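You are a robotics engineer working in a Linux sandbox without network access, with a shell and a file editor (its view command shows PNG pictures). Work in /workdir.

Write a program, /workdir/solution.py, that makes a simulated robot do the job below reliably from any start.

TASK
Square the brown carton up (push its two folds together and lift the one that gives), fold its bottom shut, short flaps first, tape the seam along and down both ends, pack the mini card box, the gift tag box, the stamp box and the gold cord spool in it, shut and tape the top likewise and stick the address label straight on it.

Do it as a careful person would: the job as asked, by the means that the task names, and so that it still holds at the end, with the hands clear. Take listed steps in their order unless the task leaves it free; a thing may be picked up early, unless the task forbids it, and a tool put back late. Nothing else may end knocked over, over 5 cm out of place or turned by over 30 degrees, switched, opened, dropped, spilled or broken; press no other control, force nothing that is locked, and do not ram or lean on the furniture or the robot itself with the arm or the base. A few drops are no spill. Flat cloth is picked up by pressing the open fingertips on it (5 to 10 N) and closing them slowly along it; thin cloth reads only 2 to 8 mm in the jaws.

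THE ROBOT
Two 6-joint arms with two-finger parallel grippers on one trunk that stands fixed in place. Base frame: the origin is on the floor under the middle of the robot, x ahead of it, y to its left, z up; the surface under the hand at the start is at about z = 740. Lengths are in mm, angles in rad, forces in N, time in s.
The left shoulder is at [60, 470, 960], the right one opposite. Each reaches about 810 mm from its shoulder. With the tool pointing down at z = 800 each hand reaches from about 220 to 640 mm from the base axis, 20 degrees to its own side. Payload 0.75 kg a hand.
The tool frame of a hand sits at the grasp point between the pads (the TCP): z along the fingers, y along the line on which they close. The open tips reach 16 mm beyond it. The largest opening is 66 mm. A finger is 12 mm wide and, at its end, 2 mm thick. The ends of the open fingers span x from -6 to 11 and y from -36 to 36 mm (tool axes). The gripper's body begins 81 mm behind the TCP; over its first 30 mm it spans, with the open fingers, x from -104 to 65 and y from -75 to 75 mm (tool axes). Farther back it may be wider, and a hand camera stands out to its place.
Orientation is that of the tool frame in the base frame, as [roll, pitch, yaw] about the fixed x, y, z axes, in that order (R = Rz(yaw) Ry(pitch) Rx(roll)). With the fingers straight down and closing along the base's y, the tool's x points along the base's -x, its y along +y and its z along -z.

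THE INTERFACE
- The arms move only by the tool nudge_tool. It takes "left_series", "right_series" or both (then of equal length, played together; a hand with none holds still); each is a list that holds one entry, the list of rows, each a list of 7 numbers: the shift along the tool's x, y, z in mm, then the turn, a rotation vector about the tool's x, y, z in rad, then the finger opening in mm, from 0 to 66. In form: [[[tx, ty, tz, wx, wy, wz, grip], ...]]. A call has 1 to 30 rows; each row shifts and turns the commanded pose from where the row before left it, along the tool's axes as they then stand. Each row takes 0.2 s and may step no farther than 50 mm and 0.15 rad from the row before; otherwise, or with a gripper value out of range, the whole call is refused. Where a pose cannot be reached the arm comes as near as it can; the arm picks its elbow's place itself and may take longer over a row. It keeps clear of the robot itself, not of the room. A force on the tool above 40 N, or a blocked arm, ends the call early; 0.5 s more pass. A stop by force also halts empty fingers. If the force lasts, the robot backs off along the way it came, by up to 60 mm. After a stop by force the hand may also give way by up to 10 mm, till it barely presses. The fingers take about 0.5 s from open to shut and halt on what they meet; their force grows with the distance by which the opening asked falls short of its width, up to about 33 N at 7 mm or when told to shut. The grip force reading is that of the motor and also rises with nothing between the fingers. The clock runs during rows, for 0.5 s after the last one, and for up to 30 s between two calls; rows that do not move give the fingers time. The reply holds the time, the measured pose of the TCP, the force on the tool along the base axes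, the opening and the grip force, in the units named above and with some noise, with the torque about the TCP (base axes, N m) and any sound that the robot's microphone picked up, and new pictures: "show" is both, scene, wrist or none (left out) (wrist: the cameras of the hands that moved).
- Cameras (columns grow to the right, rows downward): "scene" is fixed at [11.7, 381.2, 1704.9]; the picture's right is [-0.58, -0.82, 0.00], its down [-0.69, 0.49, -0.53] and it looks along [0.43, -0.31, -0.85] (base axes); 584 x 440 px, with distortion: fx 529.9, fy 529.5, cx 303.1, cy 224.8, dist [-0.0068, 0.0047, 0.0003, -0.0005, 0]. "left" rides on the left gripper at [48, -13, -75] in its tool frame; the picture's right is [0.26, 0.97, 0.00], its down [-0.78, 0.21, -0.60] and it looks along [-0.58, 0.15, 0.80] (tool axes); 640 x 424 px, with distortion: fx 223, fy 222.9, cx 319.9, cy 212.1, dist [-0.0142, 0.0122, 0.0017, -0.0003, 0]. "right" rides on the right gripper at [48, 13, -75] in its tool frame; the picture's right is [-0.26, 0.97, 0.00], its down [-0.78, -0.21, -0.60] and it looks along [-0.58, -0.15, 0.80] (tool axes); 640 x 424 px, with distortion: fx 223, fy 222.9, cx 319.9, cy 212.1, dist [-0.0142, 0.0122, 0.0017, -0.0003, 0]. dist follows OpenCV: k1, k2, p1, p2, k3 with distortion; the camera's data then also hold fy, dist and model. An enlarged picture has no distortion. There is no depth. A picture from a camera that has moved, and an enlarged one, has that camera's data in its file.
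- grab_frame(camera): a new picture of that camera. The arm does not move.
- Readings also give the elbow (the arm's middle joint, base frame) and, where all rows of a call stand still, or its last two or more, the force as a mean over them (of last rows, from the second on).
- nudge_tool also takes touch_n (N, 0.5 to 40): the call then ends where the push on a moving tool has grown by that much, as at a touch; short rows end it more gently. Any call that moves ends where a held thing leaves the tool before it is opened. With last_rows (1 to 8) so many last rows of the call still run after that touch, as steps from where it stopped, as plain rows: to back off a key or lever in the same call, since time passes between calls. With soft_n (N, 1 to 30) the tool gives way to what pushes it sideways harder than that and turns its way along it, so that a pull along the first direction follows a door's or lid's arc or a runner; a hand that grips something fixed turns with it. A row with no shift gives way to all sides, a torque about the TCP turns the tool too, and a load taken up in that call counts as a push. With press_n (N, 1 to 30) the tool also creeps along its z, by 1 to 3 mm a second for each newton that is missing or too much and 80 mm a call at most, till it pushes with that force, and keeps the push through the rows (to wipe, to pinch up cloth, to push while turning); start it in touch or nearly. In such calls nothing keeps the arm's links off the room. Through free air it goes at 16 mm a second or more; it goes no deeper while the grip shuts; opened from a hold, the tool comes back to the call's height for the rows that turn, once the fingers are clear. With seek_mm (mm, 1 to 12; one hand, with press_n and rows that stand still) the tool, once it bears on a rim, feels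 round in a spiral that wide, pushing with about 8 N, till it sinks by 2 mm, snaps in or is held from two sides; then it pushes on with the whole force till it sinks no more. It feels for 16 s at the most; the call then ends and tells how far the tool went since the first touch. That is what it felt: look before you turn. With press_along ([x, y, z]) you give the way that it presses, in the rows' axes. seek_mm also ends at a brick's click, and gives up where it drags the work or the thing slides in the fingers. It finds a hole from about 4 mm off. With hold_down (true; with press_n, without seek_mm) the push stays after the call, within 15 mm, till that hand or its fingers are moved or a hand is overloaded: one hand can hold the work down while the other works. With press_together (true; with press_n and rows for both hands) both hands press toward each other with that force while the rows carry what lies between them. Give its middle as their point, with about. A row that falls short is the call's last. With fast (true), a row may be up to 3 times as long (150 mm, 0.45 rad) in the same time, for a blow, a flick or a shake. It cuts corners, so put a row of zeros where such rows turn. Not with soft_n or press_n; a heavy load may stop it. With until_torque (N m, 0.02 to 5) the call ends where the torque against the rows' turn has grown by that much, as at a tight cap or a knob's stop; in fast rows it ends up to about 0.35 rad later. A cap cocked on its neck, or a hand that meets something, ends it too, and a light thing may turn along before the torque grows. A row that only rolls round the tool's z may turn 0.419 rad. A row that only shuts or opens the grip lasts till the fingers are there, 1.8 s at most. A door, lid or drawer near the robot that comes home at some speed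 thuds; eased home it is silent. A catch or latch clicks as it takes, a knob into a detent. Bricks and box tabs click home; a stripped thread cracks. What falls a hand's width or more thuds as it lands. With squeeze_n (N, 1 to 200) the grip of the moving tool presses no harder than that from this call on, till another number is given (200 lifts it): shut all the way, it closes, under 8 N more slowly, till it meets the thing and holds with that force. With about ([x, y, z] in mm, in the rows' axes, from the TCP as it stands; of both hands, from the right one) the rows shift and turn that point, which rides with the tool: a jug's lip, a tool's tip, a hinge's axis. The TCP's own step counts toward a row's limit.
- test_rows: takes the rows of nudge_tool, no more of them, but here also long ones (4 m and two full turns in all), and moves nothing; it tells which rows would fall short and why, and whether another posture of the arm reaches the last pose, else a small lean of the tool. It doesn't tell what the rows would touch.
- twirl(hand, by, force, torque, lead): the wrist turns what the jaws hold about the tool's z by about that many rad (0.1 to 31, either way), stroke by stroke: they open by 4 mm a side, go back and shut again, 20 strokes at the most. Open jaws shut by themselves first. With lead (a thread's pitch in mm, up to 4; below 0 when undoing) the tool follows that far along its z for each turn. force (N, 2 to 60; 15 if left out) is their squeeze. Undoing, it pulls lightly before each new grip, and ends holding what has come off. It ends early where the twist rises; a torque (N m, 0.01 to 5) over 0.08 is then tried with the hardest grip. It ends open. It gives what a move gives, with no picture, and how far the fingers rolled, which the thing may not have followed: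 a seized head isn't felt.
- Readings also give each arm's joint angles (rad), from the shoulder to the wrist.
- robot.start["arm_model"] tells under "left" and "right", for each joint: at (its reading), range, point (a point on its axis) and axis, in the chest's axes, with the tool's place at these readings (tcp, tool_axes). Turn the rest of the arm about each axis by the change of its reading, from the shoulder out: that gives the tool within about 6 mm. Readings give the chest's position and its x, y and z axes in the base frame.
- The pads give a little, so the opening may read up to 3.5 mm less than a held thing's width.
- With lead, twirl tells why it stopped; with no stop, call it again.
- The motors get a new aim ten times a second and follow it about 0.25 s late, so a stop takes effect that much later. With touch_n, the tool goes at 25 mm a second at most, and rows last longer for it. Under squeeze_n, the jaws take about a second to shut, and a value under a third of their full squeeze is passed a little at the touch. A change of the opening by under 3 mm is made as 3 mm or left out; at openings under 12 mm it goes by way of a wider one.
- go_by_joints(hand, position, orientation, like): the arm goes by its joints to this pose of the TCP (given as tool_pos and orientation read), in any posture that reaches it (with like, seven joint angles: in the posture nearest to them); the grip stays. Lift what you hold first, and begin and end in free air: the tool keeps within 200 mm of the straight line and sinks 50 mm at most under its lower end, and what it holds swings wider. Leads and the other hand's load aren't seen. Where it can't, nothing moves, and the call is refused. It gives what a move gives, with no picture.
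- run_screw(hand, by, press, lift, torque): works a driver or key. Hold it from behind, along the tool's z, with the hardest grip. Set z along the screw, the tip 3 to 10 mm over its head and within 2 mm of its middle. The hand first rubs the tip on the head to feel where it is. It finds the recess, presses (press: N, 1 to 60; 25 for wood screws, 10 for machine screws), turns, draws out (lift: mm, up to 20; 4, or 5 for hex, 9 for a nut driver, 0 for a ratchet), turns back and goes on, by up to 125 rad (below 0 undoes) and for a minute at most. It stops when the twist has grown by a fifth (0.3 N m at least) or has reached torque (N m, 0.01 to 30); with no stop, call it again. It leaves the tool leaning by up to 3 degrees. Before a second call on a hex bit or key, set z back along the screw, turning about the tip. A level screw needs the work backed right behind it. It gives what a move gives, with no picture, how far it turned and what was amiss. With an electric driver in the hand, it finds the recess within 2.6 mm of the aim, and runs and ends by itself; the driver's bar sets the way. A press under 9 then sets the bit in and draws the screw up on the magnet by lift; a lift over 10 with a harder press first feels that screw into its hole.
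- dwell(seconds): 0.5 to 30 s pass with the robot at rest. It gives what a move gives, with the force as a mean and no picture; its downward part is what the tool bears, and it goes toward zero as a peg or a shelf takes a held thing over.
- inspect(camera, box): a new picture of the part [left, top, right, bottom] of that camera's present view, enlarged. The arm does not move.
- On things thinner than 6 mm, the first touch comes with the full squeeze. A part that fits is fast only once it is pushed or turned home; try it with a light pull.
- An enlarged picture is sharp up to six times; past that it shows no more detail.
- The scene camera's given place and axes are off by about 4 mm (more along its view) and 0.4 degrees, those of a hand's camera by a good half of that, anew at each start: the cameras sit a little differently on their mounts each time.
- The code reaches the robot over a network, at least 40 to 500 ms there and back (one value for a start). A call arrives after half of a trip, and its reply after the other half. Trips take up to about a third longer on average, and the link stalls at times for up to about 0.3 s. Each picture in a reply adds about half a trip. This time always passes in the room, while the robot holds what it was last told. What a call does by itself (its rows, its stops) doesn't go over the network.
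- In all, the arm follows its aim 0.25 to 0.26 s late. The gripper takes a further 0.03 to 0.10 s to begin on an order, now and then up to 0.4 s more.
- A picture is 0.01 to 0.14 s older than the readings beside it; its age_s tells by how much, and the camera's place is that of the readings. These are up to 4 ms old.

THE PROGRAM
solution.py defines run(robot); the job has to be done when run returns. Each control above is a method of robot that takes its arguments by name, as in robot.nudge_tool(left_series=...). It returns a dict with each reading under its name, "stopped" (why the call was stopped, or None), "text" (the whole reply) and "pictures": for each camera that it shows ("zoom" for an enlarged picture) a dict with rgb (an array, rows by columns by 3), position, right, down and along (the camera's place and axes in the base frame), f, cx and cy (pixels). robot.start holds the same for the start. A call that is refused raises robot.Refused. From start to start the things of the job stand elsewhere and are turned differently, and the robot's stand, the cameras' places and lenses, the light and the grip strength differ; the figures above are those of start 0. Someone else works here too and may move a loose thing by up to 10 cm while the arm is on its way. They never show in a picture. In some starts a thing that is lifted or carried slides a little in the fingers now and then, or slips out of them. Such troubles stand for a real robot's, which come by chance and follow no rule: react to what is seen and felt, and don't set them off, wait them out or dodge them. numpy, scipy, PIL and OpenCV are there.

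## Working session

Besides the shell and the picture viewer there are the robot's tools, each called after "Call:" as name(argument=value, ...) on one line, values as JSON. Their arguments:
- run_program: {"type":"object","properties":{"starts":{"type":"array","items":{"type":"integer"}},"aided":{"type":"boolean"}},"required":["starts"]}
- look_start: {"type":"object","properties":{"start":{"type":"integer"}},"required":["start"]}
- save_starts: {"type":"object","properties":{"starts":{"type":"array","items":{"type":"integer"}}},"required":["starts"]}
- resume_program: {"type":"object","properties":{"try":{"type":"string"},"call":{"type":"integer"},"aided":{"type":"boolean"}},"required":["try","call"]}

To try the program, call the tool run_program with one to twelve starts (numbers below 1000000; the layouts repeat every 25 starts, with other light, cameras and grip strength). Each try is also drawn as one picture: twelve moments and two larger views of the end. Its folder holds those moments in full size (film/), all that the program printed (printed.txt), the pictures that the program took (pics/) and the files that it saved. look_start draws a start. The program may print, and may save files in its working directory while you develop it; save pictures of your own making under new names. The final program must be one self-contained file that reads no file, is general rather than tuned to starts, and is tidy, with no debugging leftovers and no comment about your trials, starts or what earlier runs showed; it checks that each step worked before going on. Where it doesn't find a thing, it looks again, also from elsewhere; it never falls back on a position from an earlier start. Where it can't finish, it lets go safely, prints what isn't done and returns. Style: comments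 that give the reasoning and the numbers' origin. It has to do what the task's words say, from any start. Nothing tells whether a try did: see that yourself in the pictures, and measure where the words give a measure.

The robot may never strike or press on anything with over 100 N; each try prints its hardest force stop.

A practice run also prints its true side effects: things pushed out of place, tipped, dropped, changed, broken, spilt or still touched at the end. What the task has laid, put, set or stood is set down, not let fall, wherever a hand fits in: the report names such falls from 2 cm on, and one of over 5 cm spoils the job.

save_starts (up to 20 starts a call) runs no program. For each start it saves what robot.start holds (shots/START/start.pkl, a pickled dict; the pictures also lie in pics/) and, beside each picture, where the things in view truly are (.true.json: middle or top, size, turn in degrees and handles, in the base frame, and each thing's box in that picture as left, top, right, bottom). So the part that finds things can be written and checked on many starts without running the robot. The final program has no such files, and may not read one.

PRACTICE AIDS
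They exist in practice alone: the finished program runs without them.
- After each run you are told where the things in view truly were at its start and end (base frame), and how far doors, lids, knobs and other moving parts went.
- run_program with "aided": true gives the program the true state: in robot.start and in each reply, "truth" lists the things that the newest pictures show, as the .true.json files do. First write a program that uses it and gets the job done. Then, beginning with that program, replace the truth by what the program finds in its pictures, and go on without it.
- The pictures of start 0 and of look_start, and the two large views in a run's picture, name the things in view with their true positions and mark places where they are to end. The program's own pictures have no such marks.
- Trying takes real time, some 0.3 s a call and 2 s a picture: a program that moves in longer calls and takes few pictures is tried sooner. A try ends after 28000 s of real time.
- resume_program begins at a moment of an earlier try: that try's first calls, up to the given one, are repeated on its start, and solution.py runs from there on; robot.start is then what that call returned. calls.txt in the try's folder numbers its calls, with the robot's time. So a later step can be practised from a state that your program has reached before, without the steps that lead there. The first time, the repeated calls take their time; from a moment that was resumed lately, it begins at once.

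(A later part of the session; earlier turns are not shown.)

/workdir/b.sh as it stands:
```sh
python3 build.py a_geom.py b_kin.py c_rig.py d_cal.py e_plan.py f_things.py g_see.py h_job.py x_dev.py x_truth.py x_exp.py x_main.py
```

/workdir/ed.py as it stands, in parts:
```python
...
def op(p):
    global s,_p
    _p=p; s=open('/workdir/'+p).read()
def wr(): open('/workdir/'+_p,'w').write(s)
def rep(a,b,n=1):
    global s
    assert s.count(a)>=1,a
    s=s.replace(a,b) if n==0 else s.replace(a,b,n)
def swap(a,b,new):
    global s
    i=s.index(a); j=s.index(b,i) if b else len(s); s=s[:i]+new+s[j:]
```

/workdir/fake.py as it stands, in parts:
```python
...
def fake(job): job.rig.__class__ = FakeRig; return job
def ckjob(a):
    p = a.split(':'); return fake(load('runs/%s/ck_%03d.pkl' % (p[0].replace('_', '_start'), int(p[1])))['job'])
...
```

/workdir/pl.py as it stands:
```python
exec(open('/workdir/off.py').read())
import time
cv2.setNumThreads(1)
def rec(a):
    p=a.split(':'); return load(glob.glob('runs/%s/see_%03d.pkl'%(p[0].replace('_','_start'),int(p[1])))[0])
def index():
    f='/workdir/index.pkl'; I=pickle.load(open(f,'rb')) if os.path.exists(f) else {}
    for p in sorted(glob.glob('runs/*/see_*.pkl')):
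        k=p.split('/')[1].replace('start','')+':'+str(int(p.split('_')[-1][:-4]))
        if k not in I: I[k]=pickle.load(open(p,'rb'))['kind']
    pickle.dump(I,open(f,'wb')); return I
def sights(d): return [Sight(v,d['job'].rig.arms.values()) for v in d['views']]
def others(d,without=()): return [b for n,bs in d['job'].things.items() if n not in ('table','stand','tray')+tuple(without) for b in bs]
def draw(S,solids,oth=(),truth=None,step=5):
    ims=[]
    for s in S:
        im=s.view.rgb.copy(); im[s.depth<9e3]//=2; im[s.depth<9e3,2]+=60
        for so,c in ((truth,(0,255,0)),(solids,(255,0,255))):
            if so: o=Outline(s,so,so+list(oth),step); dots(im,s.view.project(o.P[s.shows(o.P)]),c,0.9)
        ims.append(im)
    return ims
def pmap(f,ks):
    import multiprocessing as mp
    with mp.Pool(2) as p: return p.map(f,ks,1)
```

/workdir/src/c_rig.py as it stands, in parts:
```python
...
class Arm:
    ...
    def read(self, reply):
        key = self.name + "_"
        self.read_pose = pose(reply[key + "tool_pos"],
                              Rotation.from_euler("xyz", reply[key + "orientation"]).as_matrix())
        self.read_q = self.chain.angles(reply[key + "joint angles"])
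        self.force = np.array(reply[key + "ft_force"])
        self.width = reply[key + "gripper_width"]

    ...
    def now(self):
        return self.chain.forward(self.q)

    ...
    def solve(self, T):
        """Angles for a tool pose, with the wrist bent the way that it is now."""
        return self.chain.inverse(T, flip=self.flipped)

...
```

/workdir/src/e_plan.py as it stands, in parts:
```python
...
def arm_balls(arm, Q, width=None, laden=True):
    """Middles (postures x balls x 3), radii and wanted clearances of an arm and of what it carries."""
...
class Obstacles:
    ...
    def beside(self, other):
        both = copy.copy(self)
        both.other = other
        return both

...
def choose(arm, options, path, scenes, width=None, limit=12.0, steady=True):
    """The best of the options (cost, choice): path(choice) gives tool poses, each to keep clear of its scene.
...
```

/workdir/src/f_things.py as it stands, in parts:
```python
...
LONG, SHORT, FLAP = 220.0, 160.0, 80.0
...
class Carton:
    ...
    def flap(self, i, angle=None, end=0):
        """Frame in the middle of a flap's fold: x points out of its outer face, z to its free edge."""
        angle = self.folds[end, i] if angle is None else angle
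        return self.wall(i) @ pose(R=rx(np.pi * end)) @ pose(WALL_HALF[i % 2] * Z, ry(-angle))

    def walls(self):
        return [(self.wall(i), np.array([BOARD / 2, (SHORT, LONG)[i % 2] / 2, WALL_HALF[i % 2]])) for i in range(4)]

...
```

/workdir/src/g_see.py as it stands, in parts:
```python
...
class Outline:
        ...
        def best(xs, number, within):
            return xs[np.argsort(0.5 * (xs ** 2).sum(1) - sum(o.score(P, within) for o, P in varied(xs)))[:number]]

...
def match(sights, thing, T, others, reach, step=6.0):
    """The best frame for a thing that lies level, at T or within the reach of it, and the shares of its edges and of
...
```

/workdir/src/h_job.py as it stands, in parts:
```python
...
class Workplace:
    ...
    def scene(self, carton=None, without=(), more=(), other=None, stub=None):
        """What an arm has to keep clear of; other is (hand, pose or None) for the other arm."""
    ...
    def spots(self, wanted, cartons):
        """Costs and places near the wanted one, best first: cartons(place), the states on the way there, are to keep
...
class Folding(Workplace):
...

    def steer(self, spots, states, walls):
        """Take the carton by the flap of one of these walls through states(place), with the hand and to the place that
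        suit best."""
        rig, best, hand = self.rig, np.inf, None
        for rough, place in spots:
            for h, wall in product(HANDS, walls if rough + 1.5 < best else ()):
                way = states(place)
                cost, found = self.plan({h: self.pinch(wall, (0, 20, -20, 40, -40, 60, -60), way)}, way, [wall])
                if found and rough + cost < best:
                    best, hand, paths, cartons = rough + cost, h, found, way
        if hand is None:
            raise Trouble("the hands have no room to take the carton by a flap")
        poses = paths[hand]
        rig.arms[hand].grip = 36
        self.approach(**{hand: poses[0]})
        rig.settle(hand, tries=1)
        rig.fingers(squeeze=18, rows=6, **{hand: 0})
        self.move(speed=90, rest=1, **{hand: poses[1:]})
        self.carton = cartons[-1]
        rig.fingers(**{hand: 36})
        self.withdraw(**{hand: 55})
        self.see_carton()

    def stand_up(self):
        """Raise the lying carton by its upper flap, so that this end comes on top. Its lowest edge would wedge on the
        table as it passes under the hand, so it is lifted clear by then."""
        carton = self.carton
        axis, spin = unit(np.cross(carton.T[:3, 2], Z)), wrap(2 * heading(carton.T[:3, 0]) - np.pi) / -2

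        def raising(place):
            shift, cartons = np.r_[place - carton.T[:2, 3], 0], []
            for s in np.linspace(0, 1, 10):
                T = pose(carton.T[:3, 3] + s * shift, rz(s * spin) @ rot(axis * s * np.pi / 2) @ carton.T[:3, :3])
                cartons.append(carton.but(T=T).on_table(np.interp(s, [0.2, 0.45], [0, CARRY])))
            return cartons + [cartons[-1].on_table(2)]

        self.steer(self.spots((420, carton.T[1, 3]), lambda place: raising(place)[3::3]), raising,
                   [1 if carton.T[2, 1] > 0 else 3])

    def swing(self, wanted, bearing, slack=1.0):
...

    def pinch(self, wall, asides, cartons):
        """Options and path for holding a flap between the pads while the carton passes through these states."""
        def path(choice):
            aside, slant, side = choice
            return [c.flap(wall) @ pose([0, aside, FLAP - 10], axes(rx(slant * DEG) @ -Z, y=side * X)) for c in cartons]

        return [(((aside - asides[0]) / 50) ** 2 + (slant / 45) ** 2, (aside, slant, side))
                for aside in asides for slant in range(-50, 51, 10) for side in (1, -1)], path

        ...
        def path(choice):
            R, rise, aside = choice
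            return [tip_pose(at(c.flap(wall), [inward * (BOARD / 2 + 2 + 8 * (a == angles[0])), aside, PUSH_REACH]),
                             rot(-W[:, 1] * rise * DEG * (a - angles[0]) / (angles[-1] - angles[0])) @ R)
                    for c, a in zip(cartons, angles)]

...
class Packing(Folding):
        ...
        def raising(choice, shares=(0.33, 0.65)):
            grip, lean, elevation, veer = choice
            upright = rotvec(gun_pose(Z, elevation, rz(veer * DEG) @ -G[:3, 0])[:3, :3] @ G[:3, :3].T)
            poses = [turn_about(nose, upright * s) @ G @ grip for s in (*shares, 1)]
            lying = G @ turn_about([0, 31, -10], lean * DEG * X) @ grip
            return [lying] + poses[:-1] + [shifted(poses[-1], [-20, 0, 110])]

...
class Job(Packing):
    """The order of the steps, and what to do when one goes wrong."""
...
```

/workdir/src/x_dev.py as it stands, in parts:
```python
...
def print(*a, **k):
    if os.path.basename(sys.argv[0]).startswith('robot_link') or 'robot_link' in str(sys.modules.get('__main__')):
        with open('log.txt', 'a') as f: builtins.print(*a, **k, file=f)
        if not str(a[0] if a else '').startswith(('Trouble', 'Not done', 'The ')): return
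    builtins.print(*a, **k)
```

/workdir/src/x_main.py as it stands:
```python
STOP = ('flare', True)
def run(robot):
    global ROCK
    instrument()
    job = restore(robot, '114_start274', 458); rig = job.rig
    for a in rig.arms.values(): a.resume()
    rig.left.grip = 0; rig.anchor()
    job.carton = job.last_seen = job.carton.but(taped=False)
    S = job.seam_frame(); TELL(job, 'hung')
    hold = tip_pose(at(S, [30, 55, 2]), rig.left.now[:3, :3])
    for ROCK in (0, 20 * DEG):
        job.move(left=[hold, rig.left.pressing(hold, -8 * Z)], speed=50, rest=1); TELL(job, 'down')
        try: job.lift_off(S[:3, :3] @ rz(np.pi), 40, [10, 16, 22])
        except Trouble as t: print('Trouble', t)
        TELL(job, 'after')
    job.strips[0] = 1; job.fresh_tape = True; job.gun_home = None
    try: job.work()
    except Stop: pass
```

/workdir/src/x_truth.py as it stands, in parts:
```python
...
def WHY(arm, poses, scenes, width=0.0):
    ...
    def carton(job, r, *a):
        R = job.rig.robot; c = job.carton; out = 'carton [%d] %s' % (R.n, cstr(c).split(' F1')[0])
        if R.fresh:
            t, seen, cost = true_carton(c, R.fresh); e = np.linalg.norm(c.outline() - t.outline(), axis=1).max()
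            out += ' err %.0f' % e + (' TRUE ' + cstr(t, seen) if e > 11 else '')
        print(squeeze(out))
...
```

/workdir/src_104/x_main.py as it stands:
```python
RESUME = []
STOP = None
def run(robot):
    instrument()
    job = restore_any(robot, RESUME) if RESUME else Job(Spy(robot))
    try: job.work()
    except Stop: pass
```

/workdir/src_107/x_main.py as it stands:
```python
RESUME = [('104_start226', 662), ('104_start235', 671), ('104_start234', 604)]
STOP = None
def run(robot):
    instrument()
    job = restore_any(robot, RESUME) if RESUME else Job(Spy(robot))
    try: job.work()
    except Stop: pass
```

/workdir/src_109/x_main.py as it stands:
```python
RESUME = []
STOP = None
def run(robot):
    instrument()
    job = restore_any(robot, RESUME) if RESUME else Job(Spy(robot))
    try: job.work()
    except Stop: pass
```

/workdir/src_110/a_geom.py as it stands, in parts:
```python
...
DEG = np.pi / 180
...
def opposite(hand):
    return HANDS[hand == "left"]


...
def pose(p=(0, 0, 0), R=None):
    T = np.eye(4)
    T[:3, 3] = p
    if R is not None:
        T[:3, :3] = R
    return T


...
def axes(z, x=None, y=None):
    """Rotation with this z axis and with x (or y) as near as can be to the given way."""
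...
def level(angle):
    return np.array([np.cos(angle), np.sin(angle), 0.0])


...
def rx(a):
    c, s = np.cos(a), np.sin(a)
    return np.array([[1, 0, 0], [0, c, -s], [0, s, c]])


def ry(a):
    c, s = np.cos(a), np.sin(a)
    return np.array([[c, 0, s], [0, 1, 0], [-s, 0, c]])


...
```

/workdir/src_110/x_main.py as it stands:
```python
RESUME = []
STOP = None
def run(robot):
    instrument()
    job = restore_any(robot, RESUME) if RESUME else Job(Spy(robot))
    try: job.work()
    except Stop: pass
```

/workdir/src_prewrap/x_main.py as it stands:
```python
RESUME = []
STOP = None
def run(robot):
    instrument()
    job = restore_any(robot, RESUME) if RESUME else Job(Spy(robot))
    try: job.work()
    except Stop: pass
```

```bash
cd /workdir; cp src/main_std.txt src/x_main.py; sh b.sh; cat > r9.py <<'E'
exec(open('/workdir/fake.py').read())
job=ckjob('116_274:506')
print({n:[(np.round(T[:3,3]),np.round(h)) for T,h in b][:1] for n,b in job.things.items()})
print({h:(np.round(a.now[:3,3]),np.round(a.offset/DEG,1)) for h,a in job.rig.arms.items()})
plan=Job.plan; n=[0]
def spy(self,tasks,cartons,walls):
    r=plan(self,tasks,cartons,walls)
    (h,(options,path)),=tasks.items(); arm=self.rig.arms[h]; idle=self.rig.arms[opposite(h)]
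    sc=[self.scene(c,stub=walls[0]).beside(arm_balls(idle,idle.q)) for c in cartons]
    c,ch=choose(arm,options,path,sc,15.0,limit=200)
    print(h,np.round(cartons[-1].T[:3,3]),c,ch); WHY(arm,path(ch),sc,15.0)
    n[0]+=1
    if n[0]>5: sys.exit()
    return r
Job.plan=spy
job.stand_up()
E
python3 r9.py | cut -c1-900; grep -A3 "stand_up" runs/1{09,14}_*/log.txt | grep plan | awk '{print $1,$4,$5}' | head -40
```

```text
{'table': [(array([600.,   0., 640.]), array([ 900., 1500.,  100.]))], 'stand': [(array([-57.,   0., 422.]), array([243., 640., 422.]))], 'leaflet': [(array([881.,  88., 907.]), array([230., 170.,   5.]))], 'tray': [(array([527., 451., 740.]), array([ 95., 135.,   4.]))], 'label feeder': [(array([ 453., -379.,  777.]), array([59., 60., 38.]))], 'mini card box': [(array([613., 468., 760.]), array([60., 28., 17.]))], 'gift tag box': [(array([526., 445., 756.]), array([52., 27., 14.]))], 'stamp box': [(array([430., 473., 758.]), array([35., 24., 15.]))], 'gold cord spool': [(array([449., 380., 760.]), array([23., 23., 17.]))], 'rest': [(array([ 738., -505.,  795.]), array([200., 200.,  55.]))], 'tape gun': [(array([ 547., -193.,  770.]), array([54., 22., 29.]))]}
{'left': (array([ 389.,  198., 1071.]), array([-0.6,  0.1, -0.1,  0.7, -1.3, -0.4])), 'right': (array([ 385., -198., 1069.]), array([-0.9,  0.2, -0.5,  1.6, -0.7,  1.2]))}
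   plan [1] 12.00
left [420.   0. 795.] 4.50856054276446 (-60, -40, 1)
       #0 short 3 ball[ 0 0 -200] at[228 70 876] strain 0.0[-68 47 98 149 65 -68]
       #4 short -20 ball[ 5 10 7] at[432 -57 988] strain 0.9[-60 27 89 96 15 -35]
       #5 short -20 ball[ 5 -10 7] at[434 -57 973] strain 1.2[-57 28 83 37 13 19]
       #9 short -20 ball[ 5 -10 7] at[483 -57 918] strain 0.3[-44 51 43 -28 55 58]
   plan [1] 12.00
right [420.   0. 795.] 4.82016631446383 (60, 40, -1)
       #0 short 2 ball[ 0 0 -200] at[229 -67 876] strain 0.0[ 67 47 96 -151 63 68]
       #4 short -20 ball[ 5 -10 7] at[431 64 988] strain 1.0[ 60 29 87 -91 14 30]
       #5 short -20 ball[ 5 10 7] at[433 64 973] strain 1.0[ 57 30 80 -30 14 -26]
       #9 short -20 ball[ 5 10 7] at[483 64 918] strain 1.4[ 44 55 36 27 58 -57]
   plan [1] 12.00
left [420. -10. 795.] 4.464356308489057 (-60, -40, 1)
       #0 short 3 ball[ 0 0 -200] at[228 70 876] strain 0.0[-68 47 98 149 65 -68]
       #4 short -20 ball[ 5 10 7] at[432 -62 988] strain 0.8[-61 28 88 94 15 -33]
       #5 short -20 ball[ 5 -10 7] at[434 -63 973] strain 1.0[-58 29 81 36 14 20]
       #9 short -20 ball[ 5 -10 7] at[483 -67 918] strain 1.0[-45 54 38 -27 57 56]
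   plan [1] 12.00
right [420. -10. 795.] 4.50854707299624 (60, 40, -1)
       #0 short 2 ball[ 0 0 -200] at[229 -67 876] strain 0.0[ 67 47 96 -151 63 68]
       #4 short -20 ball[ 5 -10 7] at[431 60 988] strain 1.1[ 60 28 88 -94 13 32]
       #5 short -20 ball[ 5 10 7] at[433 59 973] strain 1.1[ 57 29 81 -31 13 -26]
       #9 short -20 ball[ 5 -10 7] at[503 54 921] strain 0.6[ 44 52 41 28 56 -59]
   plan [1] 12.00
left [420.  10. 795.] 4.627073752112404 (-60, -40, 1)
       #0 short 3 ball[ 0 0 -200] at[228 70 876] strain 0.0[-68 47 98 149 65 -68]
       #4 short -20 ball[ 5 10 7] at[432 -53 988] strain 0.9[-60 26 90 98 14 -37]
       #5 short -20 ball[ 5 10 7] at[447 -52 988] strain 1.3[-57 27 84 37 12 19]
   plan [1] 12.00
right [420.  10. 795.] 7.584804867633956 (0, 30, -1)
       #0 short 18 ball[ 0 0 -200] at[210 -99 873] strain 0.0[ 68 44 106 -141 73 68]
runs/109_start250/log.txt- 1.92 (left,(0,-20,1))
runs/109_start250/log.txt- 12.00 
runs/109_start250/log.txt- 2.12 (left,(0,-20,1))
runs/109_start250/log.txt- 2.24 (left,(20,-30,1))
runs/109_start250/log.txt- 2.19 (right,(0,30,-1))
runs/109_start250/log.txt- 2.73 (left,(40,-30,1))
runs/109_start251/log.txt- 2.03 (left,(40,-10,1))
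runs/109_start251/log.txt- 12.00 
runs/109_start251/log.txt- 1.67 (left,(20,-10,1))
runs/109_start251/log.txt- 1.96 (left,(20,-30,1))
runs/109_start251/log.txt- 2.25 (right,(-20,30,-1))
runs/109_start251/log.txt- 1.90 (left,(0,-30,1))
runs/109_start252/log.txt- 4.75 (left,(60,-30,1))
runs/109_start252/log.txt- 3.43 (right,(-60,30,-1))
runs/109_start252/log.txt- 12.00 
runs/109_start252/log.txt- 3.81 (left,(0,-30,1))
runs/109_start252/log.txt- 4.26 (right,(0,30,-1))
runs/109_start252/log.txt- 3.95 (left,(20,-30,1))
runs/109_start253/log.txt- 1.96 (left,(20,-30,1))
runs/109_start253/log.txt- 12.00 
runs/109_start253/log.txt- 2.27 (left,(20,-30,1))
runs/109_start253/log.txt- 4.61 (left,(20,-30,1))
runs/109_start253/log.txt- 4.10 (right,(0,30,-1))
runs/109_start253/log.txt- 5.13 (left,(40,-30,1))
runs/109_start254/log.txt- 1.38 (left,(0,-10,1))
runs/109_start254/log.txt- 12.00 
runs/109_start254/log.txt- 3.60 (left,(0,-20,1))
runs/109_start254/log.txt- 3.92 (right,(-20,30,-1))
runs/109_start254/log.txt- 3.59 (left,(0,-20,1))
runs/109_start255/log.txt- 2.26 (left,(20,-30,1))
runs/109_start255/log.txt- 12.00 
runs/109_start255/log.txt- 2.83 (left,(20,-30,1))
runs/109_start255/log.txt- 2.91 (left,(0,-30,1))
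runs/109_start255/log.txt- 2.73 (right,(0,30,-1))
runs/109_start255/log.txt- 3.11 (left,(20,-30,1))
runs/109_start256/log.txt- 1.20 (left,(0,-10,1))
runs/109_start256/log.txt- 12.00 
runs/109_start256/log.txt- 2.00 (left,(20,-20,1))
runs/109_start256/log.txt- 3.44 (right,(-60,30,-1))
runs/109_start256/log.txt- 2.00 (left,(20,-20,1))
```

```bash
cd /workdir; for f in runs/1{01,03,04,09,14,16}_*/log.txt; do awk '/^carton \[/{c=$3" "$4" "$5" hd "$7" "$13} /== .* stand_up/{p=1;b=99;cc=c;next} p&&/plan/{if($3<b){b=$3;w=$4}} p&&/unmoved/{p=0; print FILENAME, cc, b, w}' $f; done | sed 's/runs\///; s/\/log.txt//' | sort -k8 -n | awk 'NR%3==0 || NR>28'; cat > r9.py <<'E'
exec(open('/workdir/fake.py').read())
job=ckjob('116_274:506')
plan=Job.plan; n=[0]
def spy(self,tasks,cartons,walls):
    r=plan(self,tasks,cartons,walls)
    (h,(options,path)),=tasks.items(); arm=self.rig.arms[h]; idle=self.rig.arms[opposite(h)]
    sc=[self.scene(c,stub=walls[0]).beside(arm_balls(idle,idle.q)) for c in cartons[:1]+cartons]
    pp=lambda c:[path(c)[0]@pose(-55*Z)]+path(c)
    for ch in ([(0,-20,1),(20,-30,1),(0,-30,1)] if h=='left' else [(0,30,-1)]):
        print(h,np.round(cartons[-1].T[:3,3]),ch); WHY(arm,pp(ch),sc,15.0); print(np.round(np.abs(np.diff([arm.solve(T) for T in pp(ch)],axis=0)).max(1),2))
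    n[0]+=1
    if n[0]>1: sys.exit()
    return r
Job.plan=spy
job.stand_up()
E
python3 r9.py | cut -c1-200
```

```text
114_start274 K[500 178 824] hd -84 F0[2,0,0,-1] 1.23 (left,(0,-10,1))
104_start238 K[489 176 825] hd -89 F0[1,1,0,1] 1.28 (left,(0,-10,1))
103_start222 K[500 148 824] hd -83 F0[2,-1,1,0] 1.36 (left,(20,-10,1))
109_start257 K[505 136 824] hd -87 F0[2,-1,1,0] 1.45 (left,(0,-20,1))
103_start215 K[489 157 824] hd -94 F0[1,0,1,1] 1.50 (left,(20,-10,1))
104_start234 K[507 114 824] hd -86 F0[2,-2,0,1] 1.59 (left,(20,-20,1))
109_start258 K[514 131 825] hd -99 F0[1,0,1,1] 1.63 (left,(20,-10,1))
109_start251 K[515 123 822] hd -102 F0[2,-1,0,0] 1.67 (left,(20,-10,1))
114_start287 K[521 25 825] hd -97 F0[1,-1,2,0] 1.71 (right,(-20,30,-1))
114_start289 K[502 -4 824] hd -89 F0[3,0,0,0] 1.73 (right,(0,30,-1))
104_start226 K[516 120 823] hd -102 F0[3,-1,0,0] 1.74 (left,(20,-10,1))
103_start216 K[502 36 824] hd -87 F0[2,-1,1,0] 1.77 (left,(0,-30,1))
104_start235 K[500 -11 825] hd -89 F0[0,1,0,1] 1.78 (left,(0,-30,1))
109_start260 K[507 34 824] hd -92 F0[2,0,1,1] 1.79 (left,(0,-30,1))
109_start261 K[520 27 822] hd -90 F0[2,0,0,0] 1.81 (left,(0,-30,1))
109_start256 K[500 38 824] hd -90 F0[0,1,0,1] 1.82 (left,(0,-20,1))
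104_start235 K[503 47 824] hd -82 F0[2,-1,1,1] 1.83 (left,(20,-30,1))
109_start257 K[502 -2 825] hd -90 F0[0,1,1,0] 1.84 (left,(0,-30,1))
103_start223 K[499 -10 823] hd -89 F0[1,1,0,1] 1.85 (left,(0,-30,1))
101_start205 K[500 -11 822] hd -89 F0[0,1,0,1] 1.87 (right,(0,30,-1))
101_start203 K[502 80 823] hd -83 F0[2,-1,0,-1] 1.89 (left,(0,-30,1))
109_start251 K[498 -9 823] hd -89 F0[1,1,0,1] 1.90 (left,(0,-30,1))
114_start277 K[500 -11 824] hd -89 F0[1,1,4,2] 1.90 (left,(0,-30,1))
104_start228 K[501 76 823] hd -81 F0[2,-1,0,0] 1.91 (left,(20,-30,1))
103_start225 K[517 127 821] hd -99 F0[2,-1,1,0] 1.92 (left,(0,-20,1))
109_start250 K[520 122 822] hd -100 F0[2,-1,1,1] 1.92 (left,(0,-20,1))
101_start207 K[496 -11 824] hd -89 F0[0,2,0,-1] 1.94 (right,(0,30,-1))
104_start226 K[499 -11 823] hd -89 F0[2,1,0,1] 1.94 (left,(0,-30,1))
109_start253 K[498 77 822] hd -82 F0[2,0,0,0] 1.94 (left,(20,-30,1))
109_start260 K[502 -10 824] hd -88 F0[0,1,0,0] 1.94 (left,(20,-30,1))
104_start234 K[502 -11 825] hd -89 F0[0,1,0,0] 1.96 (right,(0,30,-1))
109_start255 K[521 40 822] hd -91 F0[2,0,0,0] 1.97 (left,(0,-30,1))
101_start201 K[499 -10 823] hd -89 F0[1,1,0,2] 1.98 (left,(20,-30,1))
103_start225 K[499 -10 822] hd -90 F0[1,1,0,1] 1.98 (right,(0,30,-1))
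109_start250 K[500 -12 823] hd -89 F0[0,2,0,1] 2.06 (left,(0,-30,1))
103_start216 K[500 -12 823] hd -90 F0[0,2,0,1] 2.14 (right,(0,30,-1))
109_start261 K[501 -11 823] hd -90 F0[0,2,0,2] 2.14 (right,(0,20,-1))
114_start295 K[517 25 824] hd -101 F0[2,0,0,0] 2.17 (right,(-40,30,-1))
109_start258 K[504 -11 825] hd -88 F0[1,1,0,2] 2.26 (right,(0,20,-1))
101_start221 K[499 -12 824] hd -88 F0[0,2,0,1] 2.33 (right,(0,20,-1))
104_start239 K[502 -10 825] hd -89 F0[0,2,0,1] 2.48 (left,(0,-20,1))
109_start259 K[502 -11 824] hd -89 F0[0,2,0,1] 2.49 (right,(0,20,-1))
104_start231 K[501 39 824] hd -90 F0[0,2,0,1] 2.53 (left,(0,-10,1))
103_start217 K[503 2 825] hd -89 F0[0,1,0,1] 2.54 (left,(0,-20,1))
103_start219 K[501 -11 825] hd -89 F0[0,2,0,0] 2.57 (right,(0,10,-1))
109_start255 K[501 -11 823] hd -89 F0[0,2,0,1] 2.58 (right,(0,20,-1))
103_start215 K[504 19 825] hd -89 F0[0,2,0,0] 2.59 (left,(0,-10,1))
104_start238 K[501 21 826] hd -90 F0[0,2,0,1] 2.70 (left,(0,0,1))
103_start222 K[504 -11 825] hd -89 F0[0,2,0,0] 2.80 (right,(0,10,-1))
114_start295 K[503 -10 824] hd -89 F0[0,2,0,2] 2.80 (right,(0,10,-1))
114_start287 K[500 -10 825] hd -90 F0[0,1,3,1] 2.95 (left,(0,-10,1))
103_start218 K[502 -10 824] hd -89 F0[0,2,0,1] 3.26 (left,(0,-10,1))
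114_start279 K[504 31 825] hd -90 F0[1,3,1,1] 3.26 (left,(0,0,1))
109_start254 K[498 30 824] hd -90 F0[0,3,-1,0] 3.43 (left,(0,0,1))
101_start203 K[500 -13 824] hd -89 F0[0,2,0,1] 3.44 (right,(0,10,-1))
104_start228 K[500 -12 822] hd -89 F0[0,2,0,2] 3.50 (right,(0,0,-1))
104_start229 K[504 30 825] hd -89 F0[1,3,0,1] 3.56 (left,(0,10,1))
109_start252 K[499 -10 824] hd -89 F0[1,3,0,0] 3.76 (left,(0,-30,1))
109_start253 K[500 -12 823] hd -89 F0[0,2,0,1] 4.04 (right,(0,0,-1))
116_start274 K[501 0 824] hd -90 F0[0,7,3,0] 11.95 (right,(20,40,-1))
   plan [1] 12.00
left [420.   0. 795.] (0, -20, 1)
       #0 short 36 ball[ 0 0 -200] at[142 88 864] strain 0.0[-78 45 108 121 83 -64]
       #1 short 28 ball[ 0 0 -200] at[194 69 871] strain 0.0[-72 46 101 126 77 -61]
       #10 short -21 ball[ 5 -10 7] at[483 6 918] strain 0.8[-45 49 40 -9 72 48]
       #11 short -21 ball[ 5 -10 7] at[483 6 905] strain 0.4[-45 49 42 -9 69 48]
[0.13 0.21 0.21 0.27 0.39 0.43 0.38 0.28 0.2  0.27 0.04]
left [420.   0. 795.] (20, -30, 1)
       #0 short 34 ball[ 0 0 -200] at[161 148 866] strain 0.0[-73 40 121 137 83 -73]
       #1 short 20 ball[ 0 0 -200] at[208 121 873] strain 0.0[-67 42 112 141 76 -70]
       #6 short -8 ball[ 56 -13 -81] at[ 393 112 1005] strain 0.3[-55 18 96 49 19 7]
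[0.16 0.24 0.26 0.25 0.46 0.74 0.61 0.32 0.19 0.19 0.03]
left [420.   0. 795.] (0, -30, 1)
       #0 short 34 ball[ 0 0 -200] at[161 128 866] strain 0.0[-74 41 117 135 81 -71]
       #1 short 20 ball[ 0 0 -200] at[208 101 873] strain 0.0[-68 44 107 140 74 -68]
[0.16 0.23 0.24 0.24 0.47 0.68 0.56 0.31 0.19 0.2  0.03]
   plan [1] 12.00
right [420.   0. 795.] (0, 30, -1)
       #0 short 33 ball[ 0 0 -200] at[ 163 -127 867] strain 0.0[ 73 42 116 -137 80 71]
       #1 short 18 ball[ 0 0 -200] at[210 -99 873] strain 0.0[ 68 44 106 -141 73 68]
[0.17 0.24 0.24 0.26 0.51 0.7  0.53 0.29 0.19 0.22 0.04]
```

```bash
cd /workdir; cat > e1.py <<'E'
exec(open('/workdir/ed.py').read())
op('src/h_job.py')
rep('''    def steer(self, spots, states, walls):
        """Take the carton by the flap of one of these walls through states(place), with the hand and to the place that
        suit best."""''','''    def steer(self, spots, states, walls, pitch=0.0):
        """Take the carton by the flap of one of these walls through states(place), with the hand and to the place that
        suit best."""''')
rep('''                way = states(place)
                cost, found = self.plan({h: self.pinch(wall, (0, 20, -20, 40, -40, 60, -60), way)}, way, [wall])
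''','''                way = states(place)
                cost, found = self.plan({h: self.pinch(wall, (0, 20, -20, 40, -40, 60, -60), way, pitch)}, way, [wall])
''')
rep('''        self.steer(self.spots((420, carton.T[1, 3]), lambda place: raising(place)[3::3]), raising,
                   [1 if carton.T[2, 1] > 0 else 3])
''','''        # In line with a flap that droops, the wrist would come too near the robot's stand, so the hand stays level.
        upper = 1 if carton.T[2, 1] > 0 else 3
        self.steer(self.spots((420, carton.T[1, 3]), lambda place: raising(place)[3::3]), raising, [upper],
                   np.clip(carton.folds[0, upper], 0, 20 * DEG))
''')
swap('    def pinch(self, wall','        return [(((aside - asides[0])','''    def pinch(self, wall, asides, cartons, pitch=0.0):
        """Options and path for holding a flap between the pads while the carton passes through these states. The pads
        stand as if the flap were folded in less by the pitch."""
        def path(choice):
            aside, slant, side = choice
            grip = pose([0, aside, FLAP - 10], ry(pitch) @ axes(rx(slant * DEG) @ -Z, y=side * X))
            return [c.flap(wall) @ grip for c in cartons]

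''')
wr()
E
python3 e1.py; sh b.sh; for k in 116_274:506 $(for r in 109_253 109_252 104_229 109_250; do echo $r:$(grep "== .* stand_up" runs/${r/_/_start}/log.txt | tail -1 | awk '{print $2}'); done); do python3 dr.py $k 1 | grep "plan\|Trouble\|!!" | sort -k3 -n | head -1; done
```

```text
   plan [1] 2.63 (left,(0,-10,1))
   plan [1] 1.66 (right,(-20,20,-1))
   plan [1] 1.83 (left,(0,-30,1))
   plan [1] 1.54 (left,(20,-20,1))
   plan [1] 1.92 (right,(-20,20,-1))
```

```bash
cd /workdir; cat > costs.py <<'E'
import re,glob,sys,collections,numpy as np
D=collections.defaultdict(list)
for f in sorted(glob.glob('runs/*/log.txt')):
    run=f.split('/')[1].replace('start','')
    if int(run[:3])<int(sys.argv[1]): continue
    step='';grp=None
    def flush():
        global grp
        if grp: D[grp[0]].append((grp[1],run+':'+call))
        grp=None
    for l in open(f):
        if m:=re.match(r'== (\d+) (\w+)',l): flush(); call,step=m[1],m[2]; continue
        if m:=re.match(r' +pick (.*?) (left|right) (\d+\.\d+)',l): flush(); D[step+' '+m[1][:14]+' '+m[2]].append((float(m[3]),run+':'+call))
        elif m:=re.match(r' +(square|slide) (\d+\.\d+)',l): D[m[1]].append((float(m[2]),run+':'+call))
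        elif m:=re.match(r' +short \w+ \d (\d+\.\d+) (-?\d+\.\d+)',l):
            c=max(float(m[1]),float(m[2])); grp=('short',min(c,grp[1]) if grp and grp[0]=='short' else c)
        elif (m:=re.match(r' +plan (\[.*?\]) (\d+\.\d+)',l)) and step!='fold_short':
            k=step+' plan%d'%(m[1].count(',')+1); c=float(m[2]); grp=(k,min(c,grp[1]) if grp and grp[0]==k else c)
        elif 'unmoved' in l or 'Trouble' in l: flush()
for k,v in sorted(D.items()):
    v.sort()
    if v[-1][0]>3: print('%-34s n%4d med %.1f p90 %.1f worst %s'%(k,len(v),v[len(v)//2][0],v[int(len(v)*.9)][0],' '.join('%.1f@%s'%x for x in v[-3:])))
E
python3 costs.py 101
```

```text
crease_long plan2                  n  87 med 1.0 p90 2.8 worst 3.1@104_239:531 3.6@104_239:566 5.5@114_277:591
pack pack the gift  left           n  26 med 2.1 p90 2.9 worst 2.9@114_277:438 3.4@104_239:411 4.8@109_252:414
pack pack the gold  left           n  26 med 1.7 p90 3.0 worst 3.0@104_239:466 3.4@114_277:520 3.5@109_252:468
seal take up the ta right          n 266 med 3.0 p90 3.5 worst 6.4@102_214:629 8.5@101_206:230 8.8@101_206:230
square                             n  46 med 1.7 p90 3.9 worst 4.2@104_231:61 4.3@104_229:61 4.5@101_206:61
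stand_up plan1                     n  87 med 1.9 p90 3.3 worst 3.8@109_252:336 4.0@109_253:337 11.9@116_274:506
take_label take the label right    n  27 med 2.9 p90 3.8 worst 3.8@104_229:678 4.4@114_295:665 5.4@109_258:660
```

```bash
cd /workdir; awk '/== 230 seal/{p=1} p{print; n++} n>22{exit}' runs/101_start206/log.txt | cut -c1-170; grep -h "pick take up" runs/104_start231/log.txt runs/109_start256/log.txt | tr '\n' ' ' | sed 's/pick take up the tape gun right//g'; (timeout 570 python3 dall.py 1 3 14 9 6 4 1 12 2>&1 | cut -c1-200)
```

```text
== 230 seal 
   pick look right 0.06 (-165,62,0)
located [234] tape [655 -219] -3 e[2 0 1]
   unmoved carton 0.84 [1. 0. 0.] 0.08
   shut [-40.63   1.69   2.8 ] 0.83
carton [248] K[415 -21 870] hd -35 up[0 0 57] skew 88 F0[90,90,90,90] err 4
   pick take up the tape gun right 8.79 (-10,13,45,-15)
       #0 short 15 ball[-16 -71 -78] at[ 470 -130 863] strain 0.1[ 29 45 79 -161 -60 20]
       #2 short 10 ball[ 56 13 -81] at[ 566 -263 865] strain 0.0[ 13 43 84 -105 -69 4]
   unmoved tape gun 0.86 [ 1. -1. -1.] 0.20
   pick take up the tape gun right 8.53 (-10,11,45,-15)
       #0 short 15 ball[ -8 -62 -86] at[ 479 -138 865] strain 0.3[ 29 46 77 -163 -61 22]
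       #2 short 10 ball[ 56 13 -81] at[ 567 -264 865] strain 0.0[ 13 44 83 -106 -69 4]
   held gun 0.72 [-2.  -1.3  1.8 -0.1  2.  -0. ]
 roller [269] [150 5 34] axis [0 -57 -3] w22 err [0 2 -4 1 2 -3]
   held gun 0.69 [ 0.  -0.3  0.1 -0.1 -0.2 -0. ]
 roller [273] [143 1 -14] axis [1 -57 -1] w22 err [0 2 -4 0 2 -3]
   lay (125.30,-36) [114.  -1. -26.] [12.  8. -8.]
   lay (125.30,-36) [ 93.  -0. -12.] [13.  7. -9.]
   [call 280] heard: rip
   lay (125.30,-5) [88. -0. 17.] [  7.  -0. -12.]
   held gun 0.70 [ 7.6  0.1 -0.3  0.1  2.   0.7]
 roller [284] [106 7 18] axis [0 -57 -2] w22 err [0 1 -3 1 2 -3]
    3.49 (0,11,45,-15)     3.38 (0,11,45,-15)     3.53 (0,11,45,-15)     3.42 (0,11,45,-15)     3.45 (0,11,45,-15)     3.35 (0,11,45,-15)     3.35 (0,11,45,-15)     3.43 (0,11,45,-15)     3.34 (0,11,45,-15)     3.34 (0,11,45,-15) 14: ok 23 steps 5193 rows
9: square_up(12s) ok 23 steps 5022 rows
6: square_up(18s) ok 23 steps 5084 rows
4: square_up(14s) take_label(pick take the label ri 4.5) ok 23 steps 5105 rows
1: square_up(13s) seal(17s) ok 23 steps 5336 rows
12: ok 23 steps 5054 rows
```

```bash
cd /workdir; sh b.sh; tail -8 solution.py
```

```text
RESUME = []
STOP = None
def run(robot):
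    instrument()
    job = restore_any(robot, RESUME) if RESUME else Job(Spy(robot))
    try: job.work()
    except Stop: pass
```

Call:
run_program(starts=[289,274,300,301,302,303,304,305,306,307,308,309], aided=true)

```text
start 289: the program ran to its end; ended at 1311 s after 727 calls; force stops 0; side effects: none; picture: runs/117_start289/film.png
truly, at the start (base frame, mm): brown carton middle [469.0, -40.0, 742.0], turned -74.0 degrees; mini card box middle [567.0, 236.0, 761.0], turned -94.0 degrees; brown carton inside top [426.0, -53.0, 823.0], turned -74.0 degrees; gift tag box middle [477.0, 240.0, 758.0], turned -99.0 degrees; stamp box middle [394.0, 296.0, 759.0], turned -92.0 degrees; gold cord spool middle [384.0, 202.0, 761.0], turned 84.0 degrees; address label middle [371.0, -535.0, 815.0], turned -91.0 degrees; brown carton left bottom flap middle [376.0, -36.0, 748.0], turned to 0.0 degrees (shut 90.0, open 0.0); brown carton left wall middle [460.0, -12.0, 748.0], turned to 2.0 degrees (shut 90.0, open 0.0); goods tray middle [477.0, 245.0, 745.0], turned -96.0 degrees; brown carton front bottom flap middle [381.0, -66.0, 742.0], turned to 0.0 degrees (shut 90.0, open 0.0); brown carton left top flap middle [544.0, 13.0, 748.0], turned to 0.0 degrees (shut 90.0, open 0.0); brown carton back bottom flap middle [426.0, -220.0, 751.0], turned to 0.0 degrees (shut 90.0, open 0.0); brown carton front top flap middle [556.0, -15.0, 742.0], turned to 0.0 degrees (shut 90.0, open 0.0); brown carton right bottom flap middle [438.0, -247.0, 745.0], turned to -0.0 degrees (shut 90.0, open 0.0); brown carton back wall middle [514.0, -194.0, 751.0], turned to 178.0 degrees (shut 90.0, open 0.0)
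truly, at the end (base frame, mm): brown carton middle [464.0, 29.0, 792.0], turned -37.0 degrees; address label middle [395.0, -71.0, 845.0], turned -127.0 degrees; brown carton left top flap middle [361.0, 5.0, 839.0], turned to 89.9 degrees (shut 90.0, open 0.0); brown carton back top flap middle [395.0, -74.0, 843.0], turned to 90.2 degrees (shut 90.0, open 0.0); brown carton front top flap middle [439.0, -4.0, 843.0], turned to 90.2 degrees (shut 90.0, open 0.0); brown carton left wall middle [328.0, 28.0, 792.0], turned to 87.6 degrees (shut 90.0, open 0.0); brown carton right top flap middle [473.0, -83.0, 837.0], turned to 92.7 degrees (shut 90.0, open 0.0); brown carton back wall middle [371.0, -106.0, 792.0], turned to 92.4 degrees (shut 90.0, open 0.0); brown carton right wall middle [507.0, -106.0, 792.0], turned to 87.6 degrees (shut 90.0, open 0.0); goods tray middle [477.0, 245.0, 745.0], turned -96.0 degrees; red tape gun middle [502.0, -376.0, 769.0], turned -2.0 degrees; label feeder middle [397.0, -536.0, 777.0], turned -91.0 degrees
truly, parts that move: brown carton left bottom flap turns from 90 (shut) to 0 (open) degrees: 0 at the start, 0 to 152 on the way, 89.7 at the end; brown carton left wall turns from 90 (shut) to 0 (open) degrees: 2 at the start, 2 to 135 on the way, 87.6 at the end; brown carton front bottom flap turns from 90 (shut) to 0 (open) degrees: 0 at the start, -48.8 to 90.3 on the way, 90 at the end; brown carton left top flap turns from 90 (shut) to 0 (open) degrees: 0 at the start, 0 to 109.6 on the way, 89.9 at the end; brown carton back bottom flap turns from 90 (shut) to 0 (open) degrees: 0 at the start, -41.3 to 90.4 on the way, 90 at the end; brown carton front top flap turns from 90 (shut) to 0 (open) degrees: 0 at the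 start, -40.5 to 90.4 on the way, 90.2 at the end; brown carton right bottom flap turns from 90 (shut) to 0 (open) degrees: -0 at the start, -0.1 to 154.3 on the way, 89.7 at the end; brown carton back wall turns from 90 (shut) to 0 (open) degrees: 178 at the start, 45 to 178 on the way, 92.4 at the end
The carton is packed, taped and labelled; the label is 0.1 degrees off the seam.

start 274: the program ran to its end; ended at 1522 s after 875 calls; force stops 0; side effects: none; picture: runs/117_start274/film.png
truly, at the start (base frame, mm): brown carton middle [464.0, 185.0, 742.0], turned -104.0 degrees; mini card box middle [605.0, 472.0, 761.0], turned -76.0 degrees; brown carton inside top [421.0, 196.0, 823.0], turned -104.0 degrees; gift tag box middle [518.0, 448.0, 758.0], turned -81.0 degrees; stamp box middle [422.0, 476.0, 759.0], turned -74.0 degrees; gold cord spool middle [442.0, 383.0, 761.0], turned 102.0 degrees; address label middle [426.0, -382.0, 815.0], turned -79.0 degrees; brown carton back bottom flap middle [336.0, 52.0, 751.0], turned to 0.0 degrees (shut 90.0, open 0.0); brown carton back wall middle [425.0, 30.0, 751.0], turned to 178.0 degrees (shut 90.0, open 0.0); brown carton right wall middle [417.0, 0.0, 745.0], turned to 2.0 degrees (shut 90.0, open 0.0); goods tray middle [517.0, 453.0, 745.0], turned -78.0 degrees; brown carton front bottom flap middle [375.0, 207.0, 742.0], turned to 0.0 degrees (shut 90.0, open 0.0); brown carton right top flap middle [502.0, -21.0, 745.0], turned to -0.0 degrees (shut 90.0, open 0.0); brown carton back top flap middle [513.0, 7.0, 751.0], turned to 0.0 degrees (shut 90.0, open 0.0); brown carton left bottom flap middle [387.0, 235.0, 748.0], turned to 0.0 degrees (shut 90.0, open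 0.0); brown carton left wall middle [471.0, 214.0, 748.0], turned to 2.0 degrees (shut 90.0, open 0.0)
truly, at the end (base frame, mm): brown carton middle [442.0, 73.0, 792.0], turned -36.0 degrees; address label middle [373.0, -30.0, 845.0], turned -126.0 degrees; brown carton left top flap middle [340.0, 48.0, 839.0], turned to 89.9 degrees (shut 90.0, open 0.0); brown carton back top flap middle [375.0, -31.0, 843.0], turned to 90.2 degrees (shut 90.0, open 0.0); brown carton front top flap middle [418.0, 40.0, 843.0], turned to 90.2 degrees (shut 90.0, open 0.0); brown carton right top flap middle [453.0, -38.0, 839.0], turned to 89.9 degrees (shut 90.0, open 0.0); brown carton left wall middle [306.0, 70.0, 792.0], turned to 87.6 degrees (shut 90.0, open 0.0); brown carton back wall middle [351.0, -64.0, 792.0], turned to 92.4 degrees (shut 90.0, open 0.0); brown carton right wall middle [487.0, -61.0, 792.0], turned to 87.6 degrees (shut 90.0, open 0.0); label feeder middle [452.0, -376.0, 777.0], turned -79.0 degrees; red tape gun middle [522.0, -188.0, 769.0], turned -14.0 degrees
truly, parts that move: brown carton back bottom flap turns from 90 (shut) to 0 (open) degrees: 0 at the start, -42.4 to 90.3 on the way, 90 at the end; brown carton back wall turns from 90 (shut) to 0 (open) degrees: 178 at the start, 45 to 178 on the way, 92.4 at the end; brown carton right wall turns from 90 (shut) to 0 (open) degrees: 2 at the start, 2 to 135 on the way, 87.6 at the end; brown carton front bottom flap turns from 90 (shut) to 0 (open) degrees: 0 at the start, -47.9 to 90.3 on the way, 90 at the end; brown carton right top flap turns from 90 (shut) to 0 (open) degrees: -0 at the start, -0 to 150.5 on the way, 89.9 at the end; brown carton back top flap turns from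 90 (shut) to 0 (open) degrees: 0 at the start, -47.9 to 90.3 on the way, 90.2 at the end; brown carton left bottom flap turns from 90 (shut) to 0 (open) degrees: 0 at the start, -0.5 to 151.9 on the way, 89.7 at the end; brown carton left wall turns from 90 (shut) to 0 (open) degrees: 2 at the start, 2 to 135 on the way, 87.6 at the end
Trouble: the tape did not run off in one piece.
The carton is packed, taped and labelled; the label is 0.2 degrees off the seam.

start 300: the program ran to its end; ended at 1459 s after 721 calls; force stops 0; side effects: none; picture: runs/117_start300/film.png
truly, at the start (base frame, mm): brown carton middle [409.0, 135.0, 742.0], turned -105.0 degrees; mini card box middle [572.0, 436.0, 761.0], turned -72.0 degrees; brown carton inside top [365.0, 146.0, 823.0], turned -105.0 degrees; gift tag box middle [487.0, 406.0, 758.0], turned -77.0 degrees; stamp box middle [389.0, 427.0, 759.0], turned -70.0 degrees; gold cord spool middle [416.0, 336.0, 761.0], turned 106.0 degrees; address label middle [396.0, -424.0, 815.0], turned -85.0 degrees; brown carton back bottom flap middle [280.0, 3.0, 751.0], turned to 0.0 degrees (shut 90.0, open 0.0); brown carton right bottom flap middle [276.0, -27.0, 745.0], turned to -0.0 degrees (shut 90.0, open 0.0); brown carton back wall middle [368.0, -20.0, 751.0], turned to 178.0 degrees (shut 90.0, open 0.0); brown carton right wall middle [361.0, -49.0, 745.0], turned to 2.0 degrees (shut 90.0, open 0.0); goods tray middle [486.0, 411.0, 745.0], turned -74.0 degrees; brown carton back top flap middle [457.0, -43.0, 751.0], turned to 0.0 degrees (shut 90.0, open 0.0); brown carton right top flap middle [446.0, -71.0, 745.0], turned to -0.0 degrees (shut 90.0, open 0.0); brown carton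 front bottom flap middle [320.0, 158.0, 742.0], turned to 0.0 degrees (shut 90.0, open 0.0); brown carton left bottom flap middle [331.0, 186.0, 748.0], turned to 0.0 degrees (shut 90.0, open 0.0)
truly, at the end (base frame, mm): brown carton middle [476.0, 59.0, 792.0], turned -37.0 degrees; address label middle [409.0, -39.0, 845.0], turned -128.0 degrees; brown carton left top flap middle [374.0, 37.0, 839.0], turned to 89.9 degrees (shut 90.0, open 0.0); brown carton back top flap middle [407.0, -42.0, 843.0], turned to 90.2 degrees (shut 90.0, open 0.0); brown carton front top flap middle [452.0, 27.0, 843.0], turned to 90.2 degrees (shut 90.0, open 0.0); brown carton right top flap middle [485.0, -52.0, 839.0], turned to 90.0 degrees (shut 90.0, open 0.0); brown carton left wall middle [340.0, 60.0, 792.0], turned to 87.6 degrees (shut 90.0, open 0.0); brown carton back wall middle [383.0, -75.0, 792.0], turned to 92.4 degrees (shut 90.0, open 0.0); red tape gun middle [490.0, -226.0, 769.0], turned -14.0 degrees; brown carton right wall middle [519.0, -75.0, 792.0], turned to 87.6 degrees (shut 90.0, open 0.0); label feeder middle [422.0, -422.0, 777.0], turned -85.0 degrees; goods tray middle [486.0, 411.0, 745.0], turned -74.0 degrees
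truly, parts that move: brown carton back bottom flap turns from 90 (shut) to 0 (open) degrees: 0 at the start, -43.4 to 90.4 on the way, 90 at the end; brown carton right bottom flap turns from 90 (shut) to 0 (open) degrees: -0 at the start, -0.1 to 154.3 on the way, 89.7 at the end; brown carton back wall turns from 90 (shut) to 0 (open) degrees: 178 at the start, 45.3 to 178 on the way, 92.4 at the end; brown carton right wall turns from 90 (shut) to 0 (open) degrees: 2 at the start, 2 to 134.7 on the way, 87.6 at the end; brown carton back top flap turns from 90 (shut) to 0 (open) degrees: 0 at the start, -48.8 to 90.3 on the way, 90.2 at the end; brown carton right top flap turns from 90 (shut) to 0 (open) degrees: -0 at the start, -0 to 150.2 on the way, 90 at the end; brown carton front bottom flap turns from 90 (shut) to 0 (open) degrees: 0 at the start, -48.5 to 90.3 on the way, 90 at the end; brown carton left bottom flap turns from 90 (shut) to 0 (open) degrees: 0 at the start, 0 to 151.7 on the way, 89.7 at the end
The carton is packed, taped and labelled; the label is 0.5 degrees off the seam.

start 301: the program ran to its end; ended at 1270 s after 718 calls; force stops 0; side effects: none; picture: runs/117_start301/film.png
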